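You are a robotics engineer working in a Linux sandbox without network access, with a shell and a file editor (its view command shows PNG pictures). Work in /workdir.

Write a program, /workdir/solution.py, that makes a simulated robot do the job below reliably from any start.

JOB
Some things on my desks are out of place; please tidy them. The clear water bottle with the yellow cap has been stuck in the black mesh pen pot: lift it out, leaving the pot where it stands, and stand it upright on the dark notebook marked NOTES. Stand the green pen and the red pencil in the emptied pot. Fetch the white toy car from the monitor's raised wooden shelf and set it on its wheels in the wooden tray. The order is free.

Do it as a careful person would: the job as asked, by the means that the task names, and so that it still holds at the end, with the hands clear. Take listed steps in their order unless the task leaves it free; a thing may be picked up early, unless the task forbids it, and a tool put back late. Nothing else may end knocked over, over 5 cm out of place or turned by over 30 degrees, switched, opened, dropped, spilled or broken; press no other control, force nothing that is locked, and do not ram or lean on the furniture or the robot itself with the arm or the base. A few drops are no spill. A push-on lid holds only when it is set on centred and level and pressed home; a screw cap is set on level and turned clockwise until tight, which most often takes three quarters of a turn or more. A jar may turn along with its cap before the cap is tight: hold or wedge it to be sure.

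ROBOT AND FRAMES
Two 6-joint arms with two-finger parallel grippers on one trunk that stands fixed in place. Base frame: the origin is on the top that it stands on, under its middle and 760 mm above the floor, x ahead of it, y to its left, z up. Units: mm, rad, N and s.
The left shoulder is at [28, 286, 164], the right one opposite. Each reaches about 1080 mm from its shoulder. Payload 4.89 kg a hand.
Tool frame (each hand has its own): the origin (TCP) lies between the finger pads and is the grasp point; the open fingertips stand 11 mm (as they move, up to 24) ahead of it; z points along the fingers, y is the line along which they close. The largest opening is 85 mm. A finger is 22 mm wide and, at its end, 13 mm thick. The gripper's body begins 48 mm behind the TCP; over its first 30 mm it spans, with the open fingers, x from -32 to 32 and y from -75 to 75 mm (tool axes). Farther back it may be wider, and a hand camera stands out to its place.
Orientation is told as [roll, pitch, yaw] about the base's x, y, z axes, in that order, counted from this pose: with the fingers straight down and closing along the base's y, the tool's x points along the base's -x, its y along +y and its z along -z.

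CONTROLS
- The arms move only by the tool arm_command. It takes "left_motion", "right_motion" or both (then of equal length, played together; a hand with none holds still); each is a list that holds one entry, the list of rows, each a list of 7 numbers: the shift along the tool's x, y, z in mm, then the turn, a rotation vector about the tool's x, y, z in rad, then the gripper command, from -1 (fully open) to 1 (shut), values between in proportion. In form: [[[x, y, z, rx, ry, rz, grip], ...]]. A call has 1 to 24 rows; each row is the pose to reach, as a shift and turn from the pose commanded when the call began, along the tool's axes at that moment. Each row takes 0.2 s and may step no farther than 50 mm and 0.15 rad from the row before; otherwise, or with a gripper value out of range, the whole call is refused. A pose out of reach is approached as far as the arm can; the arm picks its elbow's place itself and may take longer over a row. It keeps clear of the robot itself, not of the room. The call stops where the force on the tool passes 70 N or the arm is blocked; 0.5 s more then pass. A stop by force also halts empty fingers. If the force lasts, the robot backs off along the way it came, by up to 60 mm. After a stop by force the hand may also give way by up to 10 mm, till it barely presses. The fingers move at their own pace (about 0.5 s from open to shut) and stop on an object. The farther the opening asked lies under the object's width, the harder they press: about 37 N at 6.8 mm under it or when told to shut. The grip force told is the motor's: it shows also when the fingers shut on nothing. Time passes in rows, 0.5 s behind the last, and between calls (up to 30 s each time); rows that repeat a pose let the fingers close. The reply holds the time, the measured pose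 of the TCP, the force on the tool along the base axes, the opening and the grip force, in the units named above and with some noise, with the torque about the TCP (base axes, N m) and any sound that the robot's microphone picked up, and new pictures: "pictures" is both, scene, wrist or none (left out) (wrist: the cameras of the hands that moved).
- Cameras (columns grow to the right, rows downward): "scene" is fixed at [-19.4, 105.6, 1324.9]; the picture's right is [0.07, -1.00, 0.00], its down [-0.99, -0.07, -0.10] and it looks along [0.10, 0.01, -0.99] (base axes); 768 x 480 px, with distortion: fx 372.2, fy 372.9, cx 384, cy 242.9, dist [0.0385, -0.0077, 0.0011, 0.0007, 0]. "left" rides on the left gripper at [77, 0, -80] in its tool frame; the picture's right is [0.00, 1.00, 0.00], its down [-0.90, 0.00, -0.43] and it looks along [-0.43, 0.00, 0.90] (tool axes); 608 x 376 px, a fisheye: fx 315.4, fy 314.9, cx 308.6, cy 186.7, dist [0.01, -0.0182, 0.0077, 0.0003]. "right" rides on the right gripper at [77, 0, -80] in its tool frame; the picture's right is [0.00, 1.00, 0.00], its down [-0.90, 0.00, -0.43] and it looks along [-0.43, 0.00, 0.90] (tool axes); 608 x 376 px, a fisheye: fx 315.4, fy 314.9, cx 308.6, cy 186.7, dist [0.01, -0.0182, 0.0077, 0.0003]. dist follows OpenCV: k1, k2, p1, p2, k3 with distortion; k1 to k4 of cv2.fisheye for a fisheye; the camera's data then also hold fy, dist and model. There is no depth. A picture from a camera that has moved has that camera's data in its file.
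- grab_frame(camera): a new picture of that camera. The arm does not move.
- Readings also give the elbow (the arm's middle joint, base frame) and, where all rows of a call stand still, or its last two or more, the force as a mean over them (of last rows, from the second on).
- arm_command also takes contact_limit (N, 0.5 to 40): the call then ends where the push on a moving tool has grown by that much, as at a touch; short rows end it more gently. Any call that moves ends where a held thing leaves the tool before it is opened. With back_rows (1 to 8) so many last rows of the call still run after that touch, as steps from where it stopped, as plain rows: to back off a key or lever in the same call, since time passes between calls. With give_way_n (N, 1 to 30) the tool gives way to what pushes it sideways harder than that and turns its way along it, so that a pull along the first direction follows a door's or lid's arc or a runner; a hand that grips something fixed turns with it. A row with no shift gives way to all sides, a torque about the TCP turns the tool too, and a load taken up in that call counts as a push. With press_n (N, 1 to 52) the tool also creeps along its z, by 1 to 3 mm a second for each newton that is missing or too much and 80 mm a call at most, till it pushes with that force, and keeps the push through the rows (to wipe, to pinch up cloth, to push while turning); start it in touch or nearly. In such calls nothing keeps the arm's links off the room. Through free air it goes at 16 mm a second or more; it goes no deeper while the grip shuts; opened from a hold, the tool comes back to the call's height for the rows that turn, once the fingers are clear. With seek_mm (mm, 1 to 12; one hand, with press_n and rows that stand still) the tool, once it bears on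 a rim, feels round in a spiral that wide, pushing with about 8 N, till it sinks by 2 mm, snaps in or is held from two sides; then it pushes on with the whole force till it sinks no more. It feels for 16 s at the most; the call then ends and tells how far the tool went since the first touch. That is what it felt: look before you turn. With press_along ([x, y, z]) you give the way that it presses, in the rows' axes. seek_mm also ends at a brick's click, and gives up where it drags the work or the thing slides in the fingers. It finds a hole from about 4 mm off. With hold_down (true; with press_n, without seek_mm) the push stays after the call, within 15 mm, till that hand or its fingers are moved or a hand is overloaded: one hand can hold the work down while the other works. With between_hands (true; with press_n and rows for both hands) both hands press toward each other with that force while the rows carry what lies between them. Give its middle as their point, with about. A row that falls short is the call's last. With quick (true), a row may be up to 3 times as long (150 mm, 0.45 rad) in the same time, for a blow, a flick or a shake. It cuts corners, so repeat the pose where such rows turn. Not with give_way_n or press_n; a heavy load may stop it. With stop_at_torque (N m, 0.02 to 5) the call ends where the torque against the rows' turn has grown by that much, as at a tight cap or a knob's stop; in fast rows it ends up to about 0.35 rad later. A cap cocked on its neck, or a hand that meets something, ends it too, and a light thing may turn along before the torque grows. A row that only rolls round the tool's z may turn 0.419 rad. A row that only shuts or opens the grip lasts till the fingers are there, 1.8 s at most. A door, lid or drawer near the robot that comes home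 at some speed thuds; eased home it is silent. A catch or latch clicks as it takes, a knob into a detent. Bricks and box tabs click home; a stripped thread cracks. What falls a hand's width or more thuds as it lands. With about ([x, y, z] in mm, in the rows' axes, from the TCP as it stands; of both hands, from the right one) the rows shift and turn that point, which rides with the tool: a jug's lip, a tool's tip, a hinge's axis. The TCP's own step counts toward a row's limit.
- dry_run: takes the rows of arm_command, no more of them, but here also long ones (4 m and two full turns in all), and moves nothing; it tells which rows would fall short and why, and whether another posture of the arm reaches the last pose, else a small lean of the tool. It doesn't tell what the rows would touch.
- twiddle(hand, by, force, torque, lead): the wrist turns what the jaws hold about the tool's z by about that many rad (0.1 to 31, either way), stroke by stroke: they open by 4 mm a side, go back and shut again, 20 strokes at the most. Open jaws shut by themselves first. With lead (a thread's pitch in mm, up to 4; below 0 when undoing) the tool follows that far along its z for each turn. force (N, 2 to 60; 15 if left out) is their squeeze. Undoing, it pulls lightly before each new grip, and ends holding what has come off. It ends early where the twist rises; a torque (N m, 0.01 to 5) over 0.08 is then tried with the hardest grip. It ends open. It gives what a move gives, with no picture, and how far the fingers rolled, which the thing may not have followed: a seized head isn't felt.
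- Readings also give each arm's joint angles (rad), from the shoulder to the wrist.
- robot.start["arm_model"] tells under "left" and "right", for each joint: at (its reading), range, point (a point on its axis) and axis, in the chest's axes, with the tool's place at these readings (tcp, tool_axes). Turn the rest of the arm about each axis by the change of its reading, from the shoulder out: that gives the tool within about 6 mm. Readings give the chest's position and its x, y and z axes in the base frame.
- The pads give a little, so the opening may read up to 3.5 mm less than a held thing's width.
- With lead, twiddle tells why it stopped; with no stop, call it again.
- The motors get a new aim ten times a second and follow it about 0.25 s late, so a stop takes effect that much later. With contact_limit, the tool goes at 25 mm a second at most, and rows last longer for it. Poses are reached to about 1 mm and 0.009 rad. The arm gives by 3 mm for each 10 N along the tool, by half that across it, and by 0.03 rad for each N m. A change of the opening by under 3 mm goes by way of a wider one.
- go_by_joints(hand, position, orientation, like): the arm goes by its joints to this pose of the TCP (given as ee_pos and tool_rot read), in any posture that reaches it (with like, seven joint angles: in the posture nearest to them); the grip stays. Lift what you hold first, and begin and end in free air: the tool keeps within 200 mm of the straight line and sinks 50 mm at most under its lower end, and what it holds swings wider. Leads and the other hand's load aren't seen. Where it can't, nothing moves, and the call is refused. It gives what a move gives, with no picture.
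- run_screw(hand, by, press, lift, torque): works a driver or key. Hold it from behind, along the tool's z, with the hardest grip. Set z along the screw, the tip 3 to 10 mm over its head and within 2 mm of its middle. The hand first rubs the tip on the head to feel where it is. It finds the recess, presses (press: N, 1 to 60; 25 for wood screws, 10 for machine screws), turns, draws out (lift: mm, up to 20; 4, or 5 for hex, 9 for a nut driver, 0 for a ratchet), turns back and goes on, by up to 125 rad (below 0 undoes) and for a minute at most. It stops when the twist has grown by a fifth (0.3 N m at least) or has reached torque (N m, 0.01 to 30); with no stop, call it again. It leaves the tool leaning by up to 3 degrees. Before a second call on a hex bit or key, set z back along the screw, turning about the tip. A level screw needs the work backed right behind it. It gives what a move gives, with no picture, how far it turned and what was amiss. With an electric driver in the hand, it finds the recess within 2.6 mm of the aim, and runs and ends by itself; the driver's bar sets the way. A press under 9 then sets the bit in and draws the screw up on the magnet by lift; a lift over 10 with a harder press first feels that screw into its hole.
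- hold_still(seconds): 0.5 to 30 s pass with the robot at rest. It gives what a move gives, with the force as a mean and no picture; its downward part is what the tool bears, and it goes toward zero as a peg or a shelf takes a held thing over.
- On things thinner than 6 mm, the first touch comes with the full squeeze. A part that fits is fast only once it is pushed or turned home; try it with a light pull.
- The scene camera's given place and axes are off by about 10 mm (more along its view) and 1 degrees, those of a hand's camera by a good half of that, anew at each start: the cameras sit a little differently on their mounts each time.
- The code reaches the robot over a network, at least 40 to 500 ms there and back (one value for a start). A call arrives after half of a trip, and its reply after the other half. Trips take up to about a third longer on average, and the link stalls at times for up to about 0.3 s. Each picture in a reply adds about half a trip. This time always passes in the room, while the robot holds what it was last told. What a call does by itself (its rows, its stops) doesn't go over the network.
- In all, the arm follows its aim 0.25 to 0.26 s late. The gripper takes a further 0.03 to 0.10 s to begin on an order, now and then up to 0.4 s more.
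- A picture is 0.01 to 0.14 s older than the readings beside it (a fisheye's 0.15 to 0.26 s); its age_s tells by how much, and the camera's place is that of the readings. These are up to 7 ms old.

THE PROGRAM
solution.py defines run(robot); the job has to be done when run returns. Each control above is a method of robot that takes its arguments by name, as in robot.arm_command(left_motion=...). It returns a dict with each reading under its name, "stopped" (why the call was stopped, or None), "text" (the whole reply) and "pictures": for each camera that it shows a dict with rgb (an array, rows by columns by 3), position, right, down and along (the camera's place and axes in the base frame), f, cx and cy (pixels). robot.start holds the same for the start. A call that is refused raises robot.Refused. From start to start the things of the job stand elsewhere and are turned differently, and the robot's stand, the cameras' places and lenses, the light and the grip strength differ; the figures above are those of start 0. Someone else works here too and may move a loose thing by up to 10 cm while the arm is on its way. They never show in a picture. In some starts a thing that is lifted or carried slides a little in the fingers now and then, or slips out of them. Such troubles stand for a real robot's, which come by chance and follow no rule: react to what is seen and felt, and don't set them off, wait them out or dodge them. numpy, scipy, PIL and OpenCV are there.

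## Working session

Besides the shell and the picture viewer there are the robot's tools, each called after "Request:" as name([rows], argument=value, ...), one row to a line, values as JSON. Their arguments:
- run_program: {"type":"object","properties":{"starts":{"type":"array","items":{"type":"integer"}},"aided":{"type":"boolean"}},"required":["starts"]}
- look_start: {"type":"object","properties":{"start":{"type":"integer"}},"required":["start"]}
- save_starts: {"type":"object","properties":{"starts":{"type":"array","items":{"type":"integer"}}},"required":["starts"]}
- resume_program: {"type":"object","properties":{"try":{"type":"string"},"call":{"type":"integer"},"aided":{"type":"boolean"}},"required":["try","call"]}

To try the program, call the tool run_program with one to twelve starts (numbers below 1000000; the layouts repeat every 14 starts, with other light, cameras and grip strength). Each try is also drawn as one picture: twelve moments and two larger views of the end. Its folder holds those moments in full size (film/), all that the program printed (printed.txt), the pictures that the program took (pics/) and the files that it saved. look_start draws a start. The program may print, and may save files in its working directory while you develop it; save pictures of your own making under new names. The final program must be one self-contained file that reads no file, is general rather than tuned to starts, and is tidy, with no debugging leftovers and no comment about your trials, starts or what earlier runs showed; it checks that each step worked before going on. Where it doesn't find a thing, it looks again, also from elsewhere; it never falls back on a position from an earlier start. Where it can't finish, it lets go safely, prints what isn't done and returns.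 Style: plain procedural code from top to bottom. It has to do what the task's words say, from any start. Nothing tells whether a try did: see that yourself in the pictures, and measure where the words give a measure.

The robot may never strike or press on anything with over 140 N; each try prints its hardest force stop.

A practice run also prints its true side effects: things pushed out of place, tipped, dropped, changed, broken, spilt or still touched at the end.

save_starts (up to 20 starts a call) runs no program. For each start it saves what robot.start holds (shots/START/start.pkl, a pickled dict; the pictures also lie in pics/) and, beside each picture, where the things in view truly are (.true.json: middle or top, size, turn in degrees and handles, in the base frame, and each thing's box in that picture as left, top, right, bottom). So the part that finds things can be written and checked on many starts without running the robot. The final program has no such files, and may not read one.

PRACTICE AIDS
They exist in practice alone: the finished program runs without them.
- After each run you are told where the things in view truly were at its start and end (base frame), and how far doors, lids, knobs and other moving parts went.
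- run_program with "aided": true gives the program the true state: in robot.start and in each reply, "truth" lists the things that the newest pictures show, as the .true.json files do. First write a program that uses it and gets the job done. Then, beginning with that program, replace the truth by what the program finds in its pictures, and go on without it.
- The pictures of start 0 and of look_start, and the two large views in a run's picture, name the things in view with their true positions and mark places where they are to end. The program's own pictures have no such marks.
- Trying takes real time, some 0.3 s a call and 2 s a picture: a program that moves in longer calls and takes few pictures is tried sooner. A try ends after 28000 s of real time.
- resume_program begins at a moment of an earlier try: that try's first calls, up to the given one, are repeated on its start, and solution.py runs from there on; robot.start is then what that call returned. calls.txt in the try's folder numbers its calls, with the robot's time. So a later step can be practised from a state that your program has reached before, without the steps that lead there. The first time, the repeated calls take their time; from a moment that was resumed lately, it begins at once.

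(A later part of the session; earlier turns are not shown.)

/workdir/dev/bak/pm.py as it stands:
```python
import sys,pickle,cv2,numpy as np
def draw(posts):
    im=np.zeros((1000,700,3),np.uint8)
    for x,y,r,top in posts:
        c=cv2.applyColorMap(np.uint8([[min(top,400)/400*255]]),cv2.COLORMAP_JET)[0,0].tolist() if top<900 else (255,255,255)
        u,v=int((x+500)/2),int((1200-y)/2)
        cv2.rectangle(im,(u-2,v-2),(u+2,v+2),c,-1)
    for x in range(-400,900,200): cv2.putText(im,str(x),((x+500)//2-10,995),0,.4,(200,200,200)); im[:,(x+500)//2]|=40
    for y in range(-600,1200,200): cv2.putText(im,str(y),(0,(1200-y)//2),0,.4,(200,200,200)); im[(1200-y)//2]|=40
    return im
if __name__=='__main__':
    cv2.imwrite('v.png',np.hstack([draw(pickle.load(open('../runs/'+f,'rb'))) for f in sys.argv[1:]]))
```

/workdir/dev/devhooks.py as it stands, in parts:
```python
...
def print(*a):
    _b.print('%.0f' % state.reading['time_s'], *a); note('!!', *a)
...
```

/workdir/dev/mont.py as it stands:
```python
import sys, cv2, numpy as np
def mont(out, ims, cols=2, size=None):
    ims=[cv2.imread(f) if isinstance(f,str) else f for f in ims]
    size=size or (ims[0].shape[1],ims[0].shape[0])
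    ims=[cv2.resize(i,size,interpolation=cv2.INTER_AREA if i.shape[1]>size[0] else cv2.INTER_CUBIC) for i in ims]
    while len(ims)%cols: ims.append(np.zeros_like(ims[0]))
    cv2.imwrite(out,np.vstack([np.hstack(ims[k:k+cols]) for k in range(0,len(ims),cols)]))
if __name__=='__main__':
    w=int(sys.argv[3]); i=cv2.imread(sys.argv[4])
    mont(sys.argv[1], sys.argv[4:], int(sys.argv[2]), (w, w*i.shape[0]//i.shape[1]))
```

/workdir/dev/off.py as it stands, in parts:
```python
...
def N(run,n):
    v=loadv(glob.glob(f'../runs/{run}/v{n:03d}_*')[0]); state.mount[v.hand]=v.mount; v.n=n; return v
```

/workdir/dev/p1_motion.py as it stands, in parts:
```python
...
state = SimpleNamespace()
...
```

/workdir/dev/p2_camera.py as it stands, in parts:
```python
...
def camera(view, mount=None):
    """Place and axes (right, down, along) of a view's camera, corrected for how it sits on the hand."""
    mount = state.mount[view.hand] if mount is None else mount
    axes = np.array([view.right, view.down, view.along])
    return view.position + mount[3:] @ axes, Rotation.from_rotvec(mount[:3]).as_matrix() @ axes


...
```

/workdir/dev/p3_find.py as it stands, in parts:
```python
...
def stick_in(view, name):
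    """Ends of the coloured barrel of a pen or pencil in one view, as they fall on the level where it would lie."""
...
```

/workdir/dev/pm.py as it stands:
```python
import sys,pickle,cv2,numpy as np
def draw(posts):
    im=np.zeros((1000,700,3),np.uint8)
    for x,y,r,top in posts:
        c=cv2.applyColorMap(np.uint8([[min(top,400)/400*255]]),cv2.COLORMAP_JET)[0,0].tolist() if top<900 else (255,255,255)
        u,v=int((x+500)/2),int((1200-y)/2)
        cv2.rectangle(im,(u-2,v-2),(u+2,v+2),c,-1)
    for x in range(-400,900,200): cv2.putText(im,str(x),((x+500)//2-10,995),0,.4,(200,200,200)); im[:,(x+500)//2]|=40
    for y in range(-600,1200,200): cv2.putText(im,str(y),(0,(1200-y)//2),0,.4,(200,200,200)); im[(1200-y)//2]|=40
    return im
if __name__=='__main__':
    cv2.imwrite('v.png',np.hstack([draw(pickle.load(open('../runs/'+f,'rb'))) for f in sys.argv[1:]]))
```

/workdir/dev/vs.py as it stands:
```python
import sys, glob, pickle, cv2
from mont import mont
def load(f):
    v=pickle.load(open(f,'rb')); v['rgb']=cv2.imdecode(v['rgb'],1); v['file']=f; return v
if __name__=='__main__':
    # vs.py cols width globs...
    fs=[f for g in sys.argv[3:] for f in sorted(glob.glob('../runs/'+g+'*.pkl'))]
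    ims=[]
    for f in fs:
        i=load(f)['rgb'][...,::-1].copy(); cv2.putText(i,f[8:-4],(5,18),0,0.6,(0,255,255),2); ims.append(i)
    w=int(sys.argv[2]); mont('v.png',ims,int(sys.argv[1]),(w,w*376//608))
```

Request:
run_program(starts=[42,49,54], aided=true)

```text
start 42: the program ran to its end; ended at 409 s after 261 calls; force stops 0; side effects: none; picture: runs/023_start42/film.png
truly, at the start (base frame, mm): water bottle middle [400.0, 0.0, 111.0], turned 0.0 degrees; notebook middle [440.0, -160.0, 7.0], turned -88.0 degrees; pen middle [108.0, 7.0, 5.0], turned -103.0 degrees; pen pot top [400.0, 0.0, 4.0], turned 0.0 degrees; pencil middle [122.0, -89.0, 4.0], turned 1.0 degrees; toy coupe middle [-53.0, 947.0, 167.0], turned 4.0 degrees; wooden tray top [530.0, 60.0, 6.0], turned 90.0 degrees; spray bottle trigger middle [563.0, -270.0, 225.0], turned to -0.0 degrees (shut 0.0, open 20.0); spray bottle middle [600.0, -270.0, 135.0], turned 0.0 degrees; lid middle [400.0, 0.0, 214.0], turned 0.0 degrees; guitar capo middle [512.0, -312.0, 6.0], turned 100.0 degrees; capo jaw middle [526.0, -310.0, 6.0], turned to -0.0 degrees (shut 0.0, open 25.0); power strip switch middle [652.0, 215.0, 40.0], turned to 12.0 degrees (shut -12.0, open 12.0); wooden tray middle [530.0, 60.0, 23.0], turned 90.0 degrees; harmonica middle [400.0, 200.0, 11.0], turned -105.0 degrees; drive gain knob middle [316.0, -298.0, 43.0], turned to 135.0 degrees (shut 0.0, open 270.0)
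truly, at the end (base frame, mm): water bottle middle [436.0, -161.0, 120.0], turned 0.0 degrees; notebook middle [440.0, -160.0, 7.0], turned -88.0 degrees; pen middle [405.0, -3.0, 62.0], turned 161.0 degrees; pen pot top [400.0, 0.0, 4.0], turned 0.0 degrees; pencil middle [417.0, 4.0, 76.0], turned -15.0 degrees; toy coupe middle [513.0, 63.0, 18.0], turned -179.0 degrees; wooden tray top [530.0, 60.0, 6.0], turned 90.0 degrees; microphone middle [320.0, 1090.0, 529.0], turned 0.0 degrees; microphone boom middle [672.0, 1027.0, 504.0], turned to -0.1 degrees (shut 0.0, open 40.0); studio speaker middle [97.0, 1036.0, 247.0], turned -17.0 degrees
truly, parts that move: spray bottle trigger turns from 0 (shut) to 20 (open) degrees: -0 at the start, -0 to -0 on the way, -0 at the end; capo jaw turns from 0 (shut) to 25 (open) degrees: -0 at the start, -0 to -0 on the way, -0 at the end; power strip switch turns from -12 (shut) to 12 (open) degrees: 12 at the start, 12 to 12 on the way, 12 at the end; drive gain knob turns from 0 (shut) to 270 (open) degrees: 135 at the start, 135 to 135 on the way, 135 at the end; drive tone knob turns from 0 (shut) to 270 (open) degrees: 135 at the start, 135 to 135 on the way, 135 at the end; tempo dial turns from 0 (shut) to 270 (open) degrees: 67.5 at the start, 67.5 to 67.5 on the way, 67.5 at the end; metronome switch turns from -12 (shut) to 12 (open) degrees: -12 at the start, -12 to -12 on the way, -12 at the end; drive pedal footswitch slides from 0 (shut) to 2 (open) mm: -0 at the start, -0 to -0 on the way, -0 at the end

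start 49: the program ran to its end; ended at 693 s after 464 calls; force stops 0; side effects: none; picture: runs/023_start49/film.png
truly, at the start (base frame, mm): water bottle middle [400.0, 0.0, 111.0], turned 0.0 degrees; notebook middle [440.0, -160.0, 7.0], turned -88.0 degrees; pen middle [101.0, 114.0, 5.0], turned 46.0 degrees; pen pot top [400.0, 0.0, 4.0], turned 0.0 degrees; pencil middle [192.0, -90.0, 4.0], turned -136.0 degrees; toy coupe middle [-53.0, 947.0, 167.0], turned 4.0 degrees; wooden tray top [530.0, 60.0, 6.0], turned 90.0 degrees; spray bottle trigger middle [563.0, -270.0, 225.0], turned to -0.0 degrees (shut 0.0, open 20.0); spray bottle middle [600.0, -270.0, 135.0], turned 0.0 degrees; lid middle [400.0, 0.0, 214.0], turned 0.0 degrees; guitar capo middle [512.0, -312.0, 6.0], turned 100.0 degrees; capo jaw middle [526.0, -310.0, 6.0], turned to -0.0 degrees (shut 0.0, open 25.0); drive gain knob middle [316.0, -298.0, 43.0], turned to 135.0 degrees (shut 0.0, open 270.0); pen pot middle [400.0, 0.0, 49.0], turned 0.0 degrees; patch lead plug middle [349.0, -331.0, 18.0], turned -90.0 degrees; water dish middle [590.0, -400.0, 20.0], turned 0.0 degrees
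truly, at the end (base frame, mm): water bottle middle [438.0, -158.0, 120.0], turned 0.0 degrees; notebook middle [440.0, -160.0, 7.0], turned -88.0 degrees; pen middle [393.0, 2.0, 63.0], turned -64.0 degrees; pen pot top [400.0, 1.0, 4.0], turned 0.0 degrees; pencil middle [411.0, 19.0, 79.0], turned -122.0 degrees; toy coupe middle [539.0, 62.0, 18.0], turned -180.0 degrees; wooden tray top [530.0, 60.0, 6.0], turned 90.0 degrees; studio speaker middle [97.0, 1036.0, 247.0], turned -17.0 degrees
truly, parts that move: spray bottle trigger turns from 0 (shut) to 20 (open) degrees: -0 at the start, -0 to -0 on the way, -0 at the end; capo jaw turns from 0 (shut) to 25 (open) degrees: -0 at the start, -0 to -0 on the way, -0 at the end; drive gain knob turns from 0 (shut) to 270 (open) degrees: 135 at the start, 135 to 135 on the way, 135 at the end; power strip switch turns from -12 (shut) to 12 (open) degrees: 12 at the start, 12 to 12 on the way, 12 at the end; tempo dial turns from 0 (shut) to 270 (open) degrees: 67.5 at the start, 67.5 to 67.5 on the way, 67.5 at the end; metronome switch turns from -12 (shut) to 12 (open) degrees: -12 at the start, -12 to -12 on the way, -12 at the end; drive pedal footswitch slides from 0 (shut) to 2 (open) mm: -0 at the start, -0 to -0 on the way, -0 at the end; drive tone knob turns from 0 (shut) to 270 (open) degrees: 135 at the start, 135 to 135 on the way, 135 at the end
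342 pen into the pot: the right arm did not get where it should (stopped in row 8 (right hand): the held thing left the tool; the commanded pose is now the measured one)
504 pen into the pot: the left arm did not get where it should (stopped in row 12 (left hand): the held thing left the tool; the commanded pose is now the measured one)

start 54: the program ran to its end; ended at 2701 s after 1758 calls; force stops 0; side effects: none; picture: runs/023_start54/film.png
truly, at the start (base frame, mm): water bottle middle [350.0, 50.0, 111.0], turned 0.0 degrees; notebook middle [390.0, -110.0, 7.0], turned -88.0 degrees; pen middle [245.0, -20.0, 5.0], turned 98.0 degrees; pen pot top [350.0, 50.0, 4.0], turned 0.0 degrees; pencil middle [125.0, -9.0, 4.0], turned 111.0 degrees; toy coupe middle [-103.0, 997.0, 167.0], turned 4.0 degrees; wooden tray top [480.0, 110.0, 6.0], turned 90.0 degrees; spray bottle trigger middle [513.0, -220.0, 225.0], turned to -0.0 degrees (shut 0.0, open 20.0); spray bottle middle [550.0, -220.0, 135.0], turned 0.0 degrees; lid middle [350.0, 50.0, 214.0], turned 0.0 degrees; power strip switch middle [602.0, 265.0, 40.0], turned to 12.0 degrees (shut -12.0, open 12.0); wooden tray middle [480.0, 110.0, 23.0], turned 90.0 degrees; capo jaw middle [476.0, -260.0, 6.0], turned to -0.0 degrees (shut 0.0, open 25.0); guitar capo middle [462.0, -262.0, 6.0], turned 100.0 degrees; water dish middle [540.0, -350.0, 20.0], turned 0.0 degrees; pen pot middle [350.0, 50.0, 49.0], turned 0.0 degrees
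truly, at the end (base frame, mm): water bottle middle [389.0, -111.0, 120.0], turned 2.0 degrees; notebook middle [390.0, -110.0, 7.0], turned -88.0 degrees; pen middle [354.0, 48.0, 62.0], turned 152.0 degrees; pen pot top [350.0, 50.0, 4.0], turned 0.0 degrees; pencil middle [50.0, -76.0, 4.0], turned 113.0 degrees; toy coupe middle [476.0, 113.0, 18.0], turned 179.0 degrees; wooden tray top [480.0, 110.0, 6.0], turned 90.0 degrees
truly, parts that move: spray bottle trigger turns from 0 (shut) to 20 (open) degrees: -0 at the start, -0 to -0 on the way, -0 at the end; power strip switch turns from -12 (shut) to 12 (open) degrees: 12 at the start, 12 to 12 on the way, 12 at the end; capo jaw turns from 0 (shut) to 25 (open) degrees: -0 at the start, -0 to -0 on the way, -0 at the end; drive gain knob turns from 0 (shut) to 270 (open) degrees: 135 at the start, 135 to 135 on the way, 135 at the end; tempo dial turns from 0 (shut) to 270 (open) degrees: 67.5 at the start, 67.5 to 67.5 on the way, 67.5 at the end; drive tone knob turns from 0 (shut) to 270 (open) degrees: 135 at the start, 135 to 135 on the way, 135 at the end; drive pedal footswitch slides from 0 (shut) to 2 (open) mm: -0 at the start, -0 to -0 on the way, -0 at the end; echo time knob turns from 0 (shut) to 270 (open) degrees: 135 at the start, 135 to 135 on the way, 135 at the end
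335 pencil into the pot: the left arm did not get where it should (stopped in row 7 (left hand): the held thing left the tool; the commanded pose is now the measured one)
378 pencil into the pot: the fingers are 0 mm apart and do not hold it as they should
636 pencil into the pot: neither arm can see and take the pencil
925 pencil into the pot: neither arm can see and take the pencil
1181 pencil into the pot: neither arm can see and take the pencil
1470 pencil into the pot: neither arm can see and take the pencil
1722 pencil into the pot: neither arm can see and take the pencil
2021 pencil into the pot: neither arm can see and take the pencil
2276 pencil into the pot: neither arm can see and take the pencil
2579 pencil into the pot: neither arm can see and take the pencil
2700 Not done: pencil into the pot
```

```bash
cd /workdir/dev; grep -n "pencil\|!!\|SOUND\|plan_\|route" ../runs/023_start54/log.txt | sed -n 1,70p | cut -c1-220
```

```text
6:65 77.6 find pencil 1-11 [126.6  -8.    4. ] err [1.6 1.  0. ] (24.0, 13.0) 
36:159 252.3 plan_into_pot left pen [250. -63.  27. -82. -35.] -30 51.0 -28
51:200 316.6 find pencil 52-53 [126.  -9.   4.] err [ 1. -0.  0.] (24.0, 13.0) 
52:201 316.6 plan_into_pot left pencil [136. -36.  27. -69. -35.] -30 13.0 -36
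58:211 335.2 !! pencil into the pot: the left arm did not get where it should (stopped in row 7 (left hand): the held thing left the tool; the commanded pose is now the measured one)
62:223 349.4 leaning_in_pot pencil None []
65:235 364.2 find pencil 61-62 [129.2 -16.9   4. ] err [1.2 0.1 0. ] (24.0, 13.0) 
66:236 364.2 plan_into_pot left pencil [139. -44.  27. -70. -35.] -30 13.0 -36
70:242 377.5 !! pencil into the pot: the fingers are 0 mm apart and do not hold it as they should
74:254 393.6 leaning_in_pot pencil None []
77:266 408.2 find pencil 69-70 None 
78:269 412.1 find pencil 69-71 None 
79:272 415.8 find pencil 69-72 None 
80:275 421.6 find pencil 69-73 None 
81:278 426.4 find pencil 69-74 None 
82:281 431.6 find pencil 70-75 None 
83:284 435.8 find pencil 71-76 None 
84:287 441.0 find pencil 72-77 None 
85:290 445.5 find pencil 73-78 None 
86:293 450.6 find pencil 74-79 None 
87:296 454.7 find pencil 75-80 None 
88:299 459.2 find pencil 76-81 None 
89:302 464.6 find pencil 77-82 None 
90:305 469.5 find pencil 78-83 None 
91:308 474.7 find pencil 79-84 None 
92:311 478.9 find pencil 80-85 None 
98:349 527.7 find pencil 86-96 None 
103:361 558.0 find pencil 100-101 None 
104:364 562.0 find pencil 100-102 None 
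105:367 565.7 find pencil 100-103 None 
106:370 569.9 find pencil 100-104 None 
107:373 575.4 find pencil 100-105 None 
108:376 581.8 find pencil 101-106 None 
109:379 586.9 find pencil 102-107 None 
110:382 591.0 find pencil 103-108 None 
111:385 596.3 find pencil 104-109 None 
112:388 600.9 find pencil 105-110 None 
113:391 606.2 find pencil 106-111 None 
114:394 610.4 find pencil 107-112 None 
115:397 615.0 find pencil 108-113 None 
116:400 620.5 find pencil 109-114 None 
117:403 626.8 find pencil 110-115 None 
118:406 632.0 find pencil 111-116 None 
119:409 636.1 find pencil 112-117 None 
120:409 636.1 !! pencil into the pot: neither arm can see and take the pencil
123:420 653.8 leaning_in_pot pencil None []
126:432 669.1 find pencil 123-124 None 
127:435 673.0 find pencil 123-125 None 
128:438 677.0 find pencil 123-126 None 
129:441 681.1 find pencil 123-127 None 
130:444 686.8 find pencil 123-128 None 
131:447 693.0 find pencil 124-129 None 
132:450 698.1 find pencil 125-130 None 
133:453 702.4 find pencil 126-131 None 
134:456 707.7 find pencil 127-132 None 
135:459 712.2 find pencil 128-133 None 
136:462 717.3 find pencil 129-134 None 
137:465 721.4 find pencil 130-135 None 
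138:468 726.0 find pencil 131-136 None 
139:471 731.2 find pencil 132-137 None 
140:474 737.5 find pencil 133-138 None 
141:477 742.6 find pencil 134-139 None 
142:480 746.6 find pencil 135-140 None 
148:542 818.9 find pencil 141-151 None 
153:555 854.3 find pencil 163-164 None 
154:558 858.2 find pencil 163-165 None 
155:561 862.0 find pencil 163-166 None 
156:564 867.8 find pencil 163-167 None 
157:567 872.6 find pencil 163-168 None 
158:570 878.1 find pencil 164-169 None 
```

View /workdir/runs/023_start54/film.png

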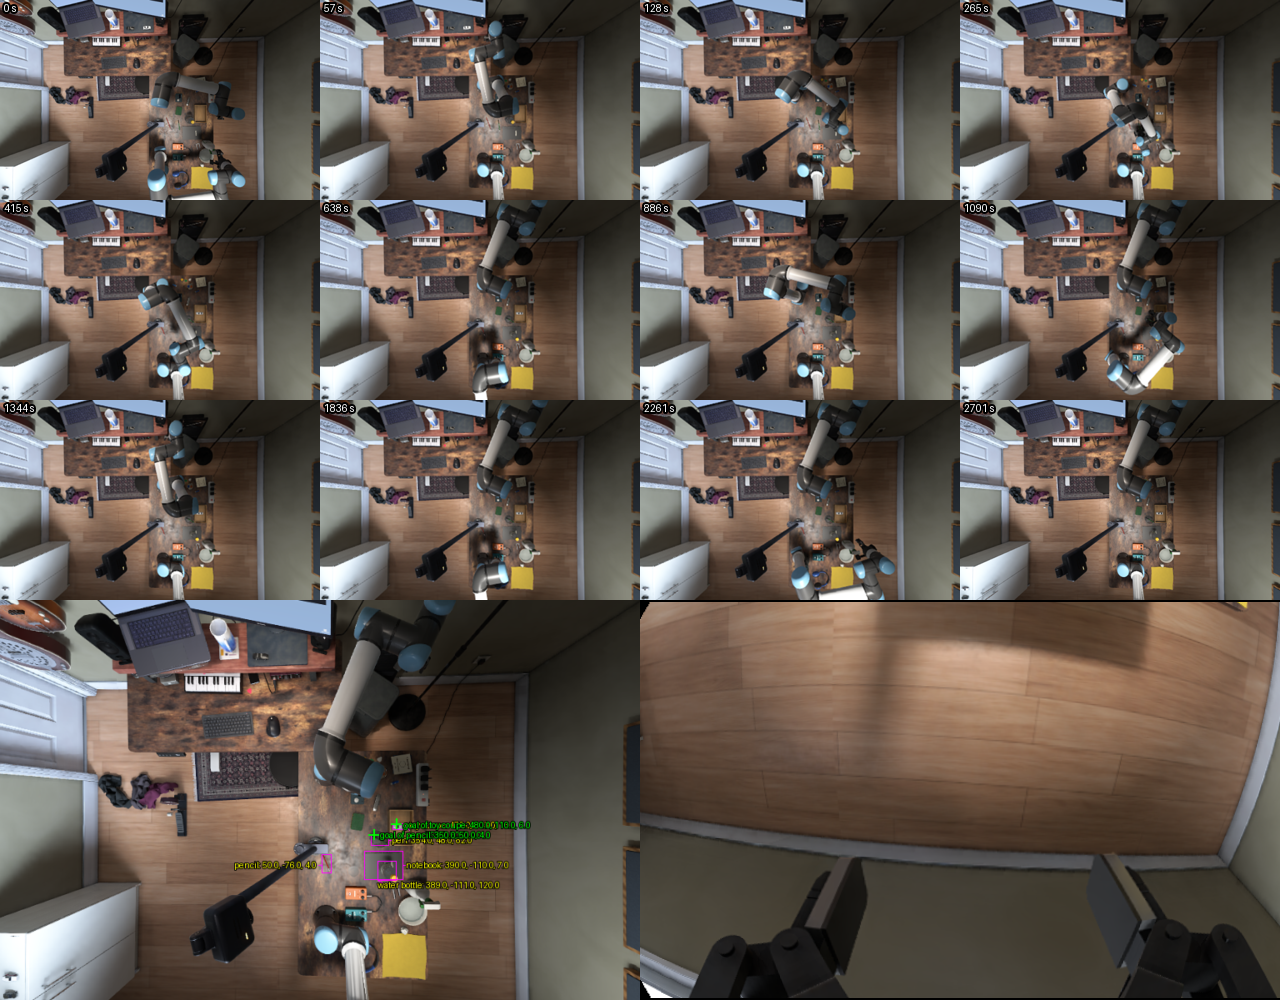

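```bash
cd /workdir/dev; sed -n 52,76p ../runs/023_start54/log.txt | cut -c1-200; python3 vs.py 4 456 '023_start54/v06[3-59]' '023_start54/v07[0-9]' '023_start54/v08[0-1]'
```

```text
201 316.6 plan_into_pot left pencil [136. -36.  27. -69. -35.] -30 13.0 -36
202 320.9 set_opening 28.0 27.5 [108.7  28.6 319.5 -63.  -10. ]
205 325.2 barrel_end 54 98.0
207 330.3 set_opening 0 7.9 [137.1 -34.4  27.5 -68.5 -35.2]
209 331.5 barrel_end 55 97.0
211 335.2 stop stopped in row 7 (left hand): the held thing left the tool; the comman [143.2, -35.7, 203.0] [0.4, 0.8, 0.3]
211 335.2 !! pencil into the pot: the left arm did not get where it should (stopped in row 7 (left hand): the held thing left the tool; the commanded pose is now the measured one)
212 336.7 set_opening 25.2 24.8 [143.1 -35.8 202.8 -68.1 -33.8]
223 349.4 find_pot 3 [352.2  52.1  96. ] 0.61
223 349.4 find pot 56-58 [352.2  52.1  96. ] err [ 2.2  2.1 47. ] 
223 349.4 leaning_in_pot pencil None []
229 356.7 find_pot 2 [352.2  52.1  96. ] 0.58
229 356.7 find pot 59-60 [352.2  52.1  96. ] err [ 2.2  2.1 47. ] 
235 364.2 find pencil 61-62 [129.2 -16.9   4. ] err [1.2 0.1 0. ] (24.0, 13.0) 
236 364.2 plan_into_pot left pencil [139. -44.  27. -70. -35.] -30 13.0 -36
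237 368.2 set_opening 28.0 28.1 [101.1 -92.1 321.2 -62.6  -9.7]
240 372.4 barrel_end 63 97.0
242 377.5 set_opening 0 0.2 [138.  -42.   26.1 -69.4 -35.1]
242 377.5 !! pencil into the pot: the fingers are 0 mm apart and do not hold it as they should
243 379.0 set_opening 25.2 25.0 [138.  -42.   26.1 -69.4 -35.1]
254 393.6 find_pot 3 [351.2  53.1  96. ] 0.62
254 393.6 find pot 64-66 [351.2  53.1  96. ] err [ 1.2  3.1 47. ] 
254 393.6 leaning_in_pot pencil None []
260 400.9 find_pot 2 [352.2  52.1  96. ] 0.57
260 400.9 find pot 67-68 [352.2  52.1  96. ] err [ 2.2  2.1 47. ] 
```

View /workdir/dev/v.png

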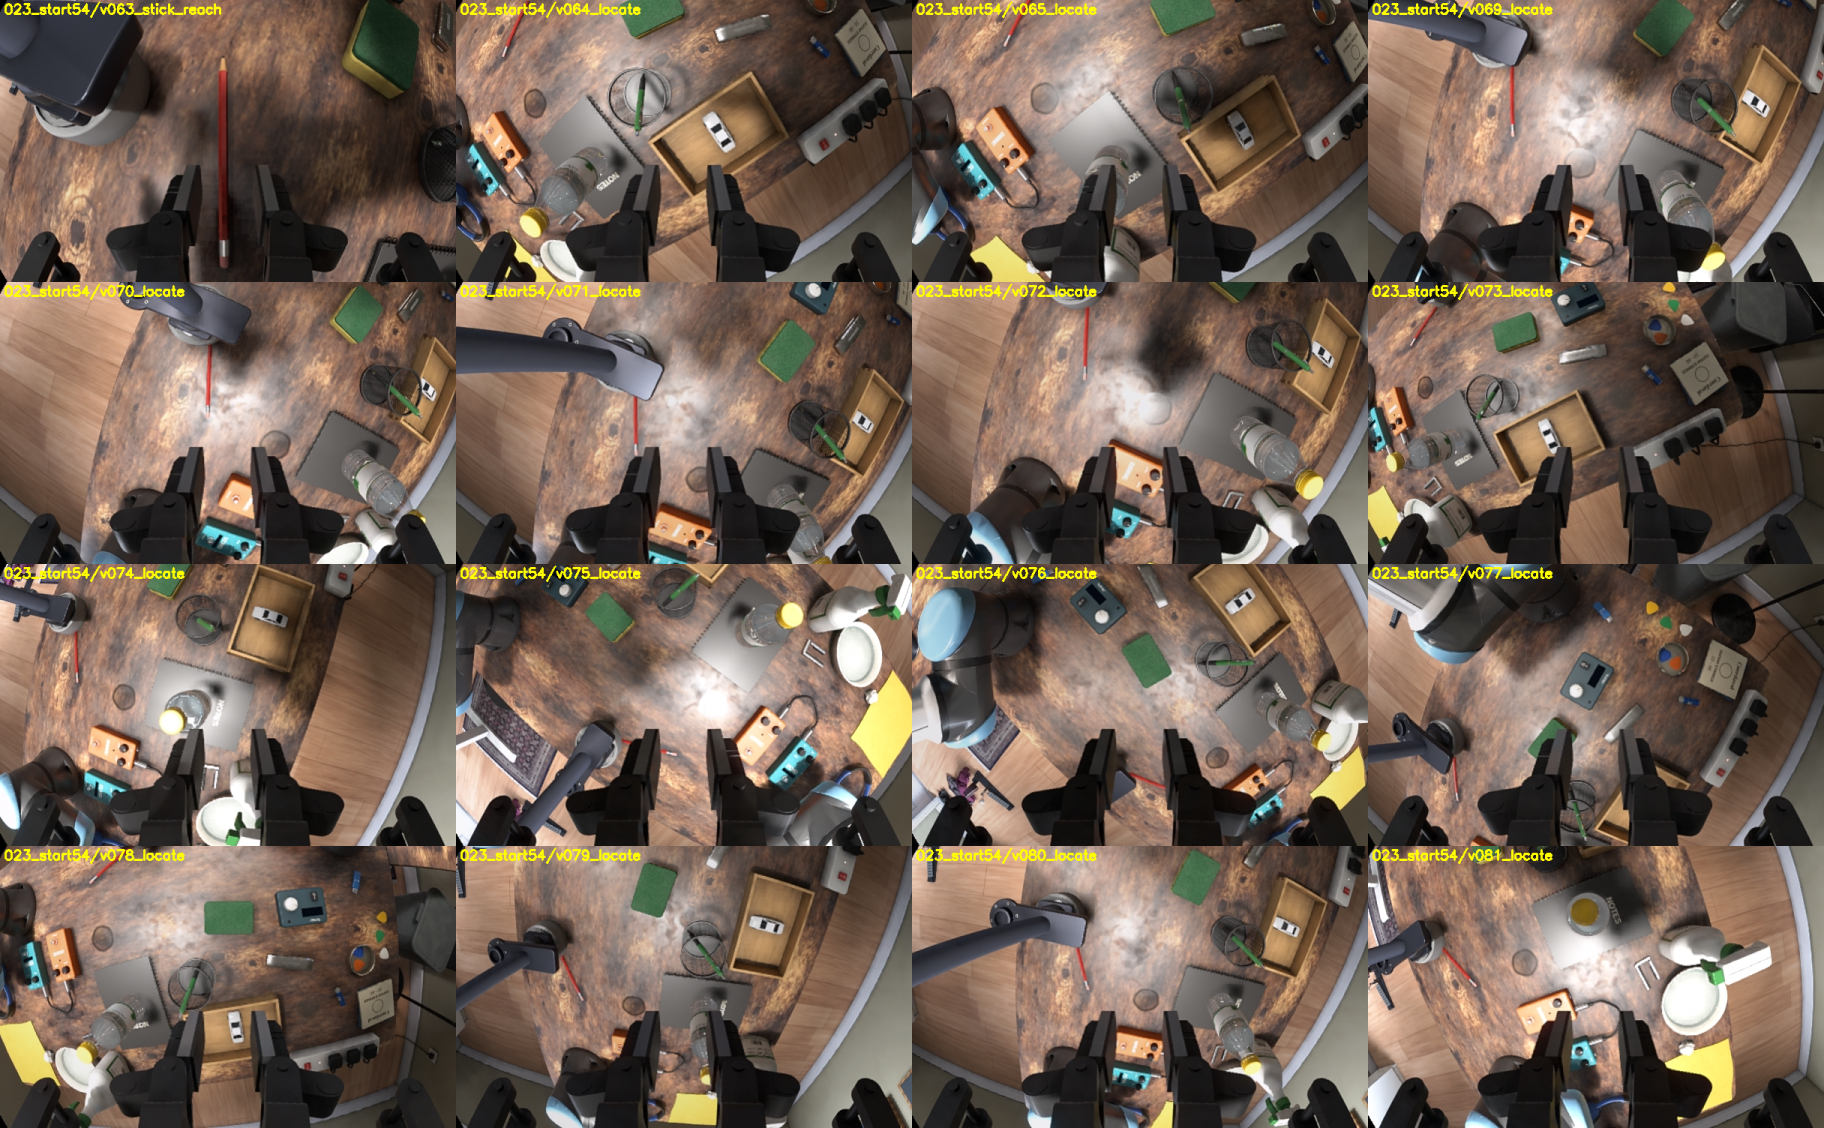

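```bash
cd /workdir/dev; cat > t.py <<'EOF'
from off import *
state.places={}
for n in list(range(69,123)):
    v=N('023_start54',n)
    e=stick_in(v,'pencil')
    print(n,v.hand,camera(v)[0].round(),round(state.dbg,2),None if e is None else (e[:,:2].round().tolist(),round(np.linalg.norm(e[1]-e[0]))))
EOF
python3 t.py; python3 pm.py 023_start54/posts_left.pkl
```

```text
69 left [183.   9. 412.] 0.89 ([[76.0, -133.0], [34.0, -35.0]], 106)
70 left [ 77. -43. 412.] 0.88 ([[77.0, -134.0], [35.0, -36.0]], 106)
71 left [ 98.  50. 412.] 0.61 None
72 left [162. -80. 413.] 0.88 ([[76.0, -132.0], [34.0, -35.0]], 106)
73 left [451. 242. 501.] 0.25 None
74 left [444. -43. 500.] 0.9 ([[163.0, -237.0], [286.0, -238.0]], 123)
75 left [263. -48. 498.] 0.62 None
76 left [264. 176. 494.] 0.63 None
77 left [264. 302. 499.] 0.24 None
78 left [249. 142. 492.] 0.86 None
79 left [295. 208. 475.] 0.87 ([[76.0, -133.0], [34.0, -36.0]], 106)
80 left [148. 106. 482.] 0.68 ([[75.0, -133.0], [45.0, -61.0]], 78)
81 left [ 401. -128.  491.] 0.89 ([[76.0, -132.0], [34.0, -34.0]], 107)
82 left [466. 143. 483.] 0.21 None
83 left [385. 405. 493.] 0.39 None
84 left [352. 424. 495.] 0.19 None
85 left [286. 586. 496.] 0.37 None
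86 right [ 443. -241.  500.] 0.66 ([[79.0, -134.0], [35.0, -38.0]], 106)
87 right [ 434. -211.  503.] 0.87 ([[79.0, -134.0], [36.0, -38.0]], 105)
88 right [436.  43. 501.] 0.35 None
89 right [412.  52. 502.] 0.85 ([[80.0, -129.0], [40.0, -37.0]], 101)
90 right [263.  42. 498.] 0.9 ([[76.0, -131.0], [33.0, -34.0]], 106)
91 right [244.  20. 497.] 0.91 ([[77.0, -132.0], [32.0, -34.0]], 108)
92 right [ 262. -180.  493.] 0.88 ([[74.0, -133.0], [32.0, -36.0]], 106)
93 right [ 242. -201.  492.] 0.87 ([[74.0, -132.0], [32.0, -35.0]], 105)
94 right [ 259. -304.  504.] 0.87 ([[74.0, -133.0], [32.0, -37.0]], 104)
95 right [ 233. -287.  502.] 0.88 ([[73.0, -132.0], [31.0, -35.0]], 106)
96 right [ 242. -140.  494.] 0.31 None
97 right [ 237. -108.  494.] 0.23 None
98 right [291.  72. 417.] 0.24 None
99 right [376. -12. 412.] 0.24 None
100 right [ 73. -36. 413.] 0.87 ([[75.0, -131.0], [33.0, -36.0]], 104)
101 right [ 176. -100.  416.] 0.88 ([[75.0, -132.0], [33.0, -34.0]], 106)
102 right [  90. -128.  416.] 0.88 ([[75.0, -132.0], [33.0, -36.0]], 105)
103 right [161.  -8. 414.] 0.75 None
104 right [  45. -193.  416.] 0.84 ([[75.0, -133.0], [33.0, -35.0]], 106)
105 right [ 451. -242.  506.] 0.58 ([[75.0, -131.0], [32.0, -34.0]], 106)
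106 right [443.  43. 500.] 0.29 None
107 right [264.  49. 501.] 0.91 ([[76.0, -132.0], [33.0, -33.0]], 108)
108 right [ 265. -175.  497.] 0.87 ([[75.0, -131.0], [35.0, -36.0]], 103)
109 right [ 263. -303.  503.] 0.89 ([[75.0, -132.0], [33.0, -34.0]], 106)
110 right [ 246. -142.  495.] 0.3 None
111 right [ 293. -211.  476.] 0.89 ([[75.0, -131.0], [33.0, -33.0]], 106)
112 right [ 148. -106.  484.] 0.89 ([[75.0, -132.0], [33.0, -34.0]], 106)
113 right [402. 128. 496.] 0.26 None
114 right [ 460. -144.  484.] 0.08 None
115 right [ 380. -403.  495.] 0.29 None
116 right [ 352. -419.  499.] 0.32 None
117 right [ 285. -582.  500.] 0.37 None
118 right [291.  73. 413.] 0.25 None
119 right [373. -15. 417.] 0.24 None
120 right [281. -21. 416.] 0.2 None
121 right [291.  70. 413.] 0.25 None
122 right [375. -15. 416.] 0.23 None
```

View /workdir/dev/v.png

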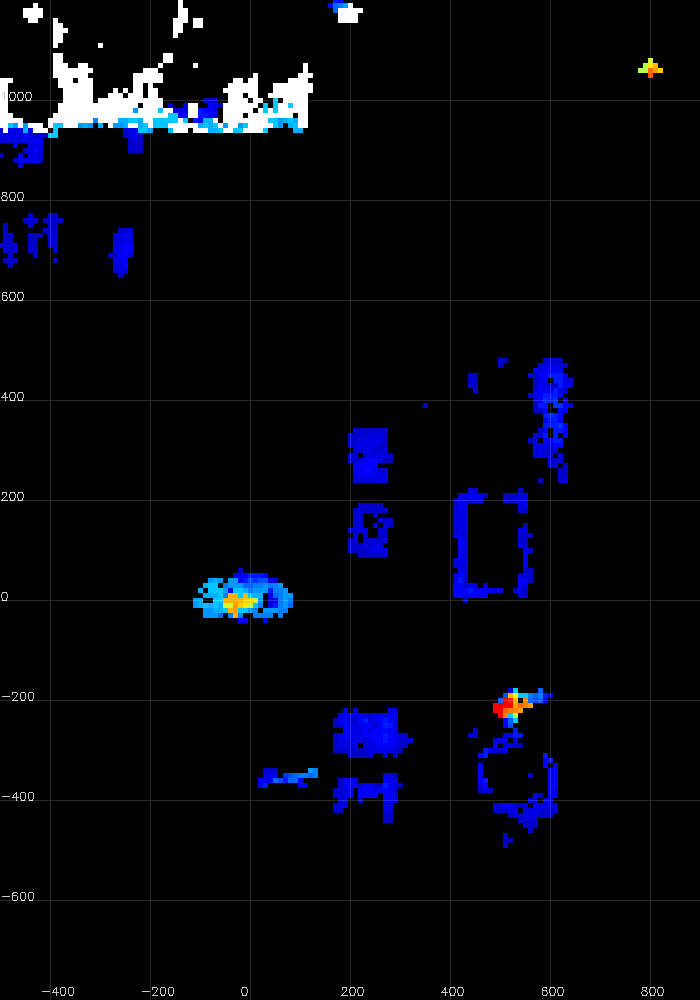

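```bash
cd /workdir/dev; python3 - <<'EOF'
import pickle,numpy as np
for r in ('023_start54/posts_left.pkl','023_start54/posts_right.pkl','023_start42/posts_left.pkl'):
    p=np.array(pickle.load(open('../runs/'+r,'rb')))
    q=p[np.hypot(p[:,0],p[:,1])<130]
    print(r,[tuple(int(a) for a in (x,y,t)) for x,y,_,t in q])
EOF
```

```text
023_start54/posts_left.pkl [(-110, -10, 110), (-110, 0, 110), (-100, -10, 120), (-100, 0, 120), (-100, 20, 120), (-90, -30, 110), (-90, -20, 110), (-90, -10, 130), (-90, 10, 120), (-90, 30, 120), (-80, -30, 110), (-80, -20, 110), (-80, -10, 120), (-80, 10, 120), (-80, 20, 130), (-80, 30, 130), (-80, 40, 110), (-70, -30, 110), (-70, -20, 120), (-70, -10, 130), (-70, 0, 130), (-70, 10, 120), (-70, 20, 130), (-70, 30, 130), (-70, 40, 120), (-60, -30, 90), (-60, -20, 120), (-60, -10, 120), (-60, 0, 130), (-60, 10, 130), (-60, 20, 130), (-60, 40, 110), (-50, -20, 130), (-50, -10, 230), (-50, 0, 280), (-50, 10, 100), (-50, 20, 110), (-50, 30, 100), (-40, -30, 100), (-40, -20, 280), (-40, -10, 230), (-40, 0, 280), (-40, 10, 280), (-40, 20, 40), (-40, 30, 110), (-40, 40, 110), (-30, -30, 280), (-30, -20, 290), (-30, -10, 290), (-30, 0, 280), (-30, 10, 280), (-30, 20, 130), (-30, 30, 110), (-30, 40, 110), (-30, 50, 40), (-20, -40, 50), (-20, -30, 100), (-20, -20, 130), (-20, -10, 270), (-20, 0, 280), (-20, 10, 130), (-20, 20, 130), (-20, 30, 110), (-20, 40, 50), (-20, 50, 50), (-20, 60, 30), (-10, -40, 50), (-10, -20, 130), (-10, -10, 260), (-10, 0, 270), (-10, 10, 280), (-10, 20, 120), (-10, 30, 90), (-10, 40, 60), (-10, 50, 50), (0, -20, 110), (0, -10, 220), (0, 0, 270), (0, 10, 130), (0, 20, 100), (0, 30, 90), (0, 40, 80), (0, 50, 60), (10, -30, 100), (10, -20, 100), (10, -10, 130), (10, 0, 220), (10, 10, 120), (10, 20, 110), (10, 30, 100), (10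, 40, 70), (10, 50, 60), (20, -30, 100), (20, -10, 100), (20, 0, 110), (20, 10, 120), (20, 20, 110), (20, 30, 100), (20, 40, 80), (20, 50, 60), (30, -40, 50), (30, -30, 100), (30, -20, 110), (30, 20, 110), (30, 30, 110), (30, 40, 80), (30, 50, 50), (40, -30, 100), (40, -20, 110), (40, -10, 40), (40, 0, 30), (40, 10, 40), (40, 20, 60), (40, 30, 100), (40, 40, 50), (50, -20, 110), (50, -10, 60), (50, 0, 40), (50, 10, 90), (50, 20, 100), (50, 30, 100), (50, 40, 30), (60, -30, 100), (60, -20, 100), (60, -10, 100), (60, 0, 100), (60, 10, 100), (60, 20, 100), (60, 30, 110), (70, -20, 100), (70, -10, 110), (70, 0, 110), (70, 10, 110), (70, 20, 110), (80, -10, 90), (80, 0, 100), (80, 10, 110)]
023_start54/posts_right.pkl [(-110, -10, 110), (-100, -20, 110), (-100, -10, 120), (-100, 10, 120), (-90, -30, 110), (-90, -20, 120), (-90, -10, 120), (-90, 0, 120), (-90, 10, 120), (-90, 20, 110), (-80, -30, 100), (-80, -20, 120), (-80, -10, 120), (-80, 0, 120), (-80, 10, 120), (-80, 20, 110), (-70, -30, 110), (-70, -20, 120), (-70, -10, 120), (-70, 0, 120), (-70, 10, 110), (-70, 20, 120), (-60, -40, 110), (-60, -30, 130), (-60, -20, 120), (-60, -10, 130), (-60, 0, 130), (-60, 10, 120), (-60, 20, 120), (-60, 30, 110), (-50, -30, 110), (-50, -20, 110), (-50, -10, 120), (-50, 0, 130), (-50, 10, 130), (-50, 20, 120), (-40, -30, 110), (-40, -20, 110), (-40, -10, 120), (-40, 0, 130), (-30, -40, 40), (-30, -30, 110), (-30, -20, 90), (-30, -10, 290), (-30, 0, 130), (-20, -50, 40), (-20, -40, 50), (-20, -30, 120), (-20, -20, 120), (-20, -10, 290), (-20, 0, 290), (-20, 10, 280), (-20, 20, 270), (-10, -50, 40), (-10, -40, 30), (-10, -30, 120), (-10, -20, 130), (-10, -10, 280), (-10, 0, 270), (-10, 10, 250), (-10, 20, 220), (-10, 30, 110), (-10, 50, 50), (0, -50, 40), (0, -40, 50), (0, -30, 100), (0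, -20, 110), (0, -10, 250), (0, 0, 240), (0, 10, 260), (0, 20, 130), (0, 30, 90), (0, 40, 80), (0, 50, 50), (10, -30, 90), (10, -20, 100), (10, -10, 130), (10, 0, 110), (10, 10, 110), (10, 20, 110), (10, 30, 90), (20, -30, 100), (20, -20, 110), (20, -10, 120), (20, 30, 100), (30, -30, 100), (30, -20, 120), (30, -10, 60), (30, 0, 40), (30, 20, 30), (30, 30, 100), (30, 40, 50), (40, -30, 100), (40, -20, 110), (40, -10, 60), (40, 0, 50), (40, 10, 50), (40, 20, 50), (40, 30, 90), (40, 40, 50), (50, -30, 110), (50, -20, 110), (50, -10, 70), (50, 0, 100), (50, 10, 50), (50, 20, 90), (50, 30, 100), (60, -30, 100), (60, -20, 110), (60, -10, 110), (60, 0, 100), (60, 10, 110), (60, 20, 100), (60, 30, 100), (70, -20, 110), (70, -10, 100), (70, 0, 100), (70, 10, 110), (70, 20, 110), (70, 30, 100), (80, -10, 110), (80, 0, 100), (80, 20, 110)]
023_start42/posts_left.pkl [(-110, 10, 120), (-110, 20, 110), (-100, -10, 110), (-100, 0, 120), (-100, 10, 120), (-100, 20, 120), (-90, -20, 120), (-90, -10, 120), (-90, 0, 120), (-90, 10, 120), (-90, 20, 120), (-80, -20, 130), (-80, -10, 120), (-80, 0, 130), (-80, 20, 130), (-80, 30, 110), (-80, 40, 120), (-70, -20, 130), (-70, -10, 120), (-70, 20, 130), (-70, 30, 130), (-70, 40, 120), (-60, -20, 120), (-60, -10, 130), (-60, 0, 130), (-60, 10, 130), (-60, 20, 130), (-60, 30, 130), (-50, -10, 270), (-50, 0, 130), (-50, 10, 120), (-50, 20, 120), (-40, -20, 270), (-40, -10, 280), (-40, 0, 270), (-40, 10, 110), (-40, 20, 110), (-40, 30, 110), (-30, -40, 60), (-30, -30, 130), (-30, -20, 130), (-30, -10, 270), (-30, 0, 270), (-30, 10, 240), (-30, 20, 120), (-30, 30, 100), (-30, 40, 70), (-20, -50, 40), (-20, -40, 50), (-20, -30, 50), (-20, -10, 240), (-20, 0, 250), (-20, 10, 260), (-20, 20, 130), (-20, 30, 110), (-20, 40, 70), (-20, 50, 30), (-10, -40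, 60), (-10, -30, 110), (-10, -20, 230), (-10, -10, 250), (-10, 0, 250), (-10, 10, 250), (-10, 20, 220), (-10, 30, 90), (-10, 40, 40), (-10, 50, 40), (0, -50, 40), (0, -40, 60), (0, -30, 110), (0, -20, 240), (0, -10, 240), (0, 0, 130), (0, 10, 250), (0, 20, 220), (0, 30, 100), (0, 40, 70), (0, 50, 50), (0, 60, 40), (10, -50, 40), (10, -40, 90), (10, -30, 110), (10, -20, 230), (10, -10, 130), (10, 0, 110), (10, 10, 110), (10, 20, 130), (10, 30, 120), (10, 40, 80), (10, 50, 60), (10, 60, 30), (20, -40, 40), (20, -30, 100), (20, -20, 110), (20, -10, 110), (20, 0, 110), (20, 20, 110), (20, 30, 120), (20, 40, 70), (20, 50, 50), (20, 60, 30), (30, -30, 100), (30, -20, 110), (30, -10, 110), (30, 0, 110), (30, 10, 90), (30, 20, 110), (30, 30, 110), (30, 40, 70), (30, 50, 40), (30, 60, 30), (40, -30, 100), (40, -20, 100), (40, 0, 40), (40, 10, 60), (40, 20, 100), (40, 30, 100), (40, 40, 60), (50, -40, 90), (50, -30, 100), (50, -20, 100), (50, -10, 100), (50, 0, 60), (50, 10, 60), (50, 20, 100), (50, 30, 100), (60, -40, 80), (60, -30, 100), (60, -20, 100), (60, -10, 100), (60, 0, 100), (60, 10, 100), (60, 20, 100), (60, 30, 100), (70, -30, 90), (70, -20, 100), (70, -10, 110), (70, 0, 110), (70, 10, 110), (70, 20, 110), (80, -10, 110), (80, 10, 100)]
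```

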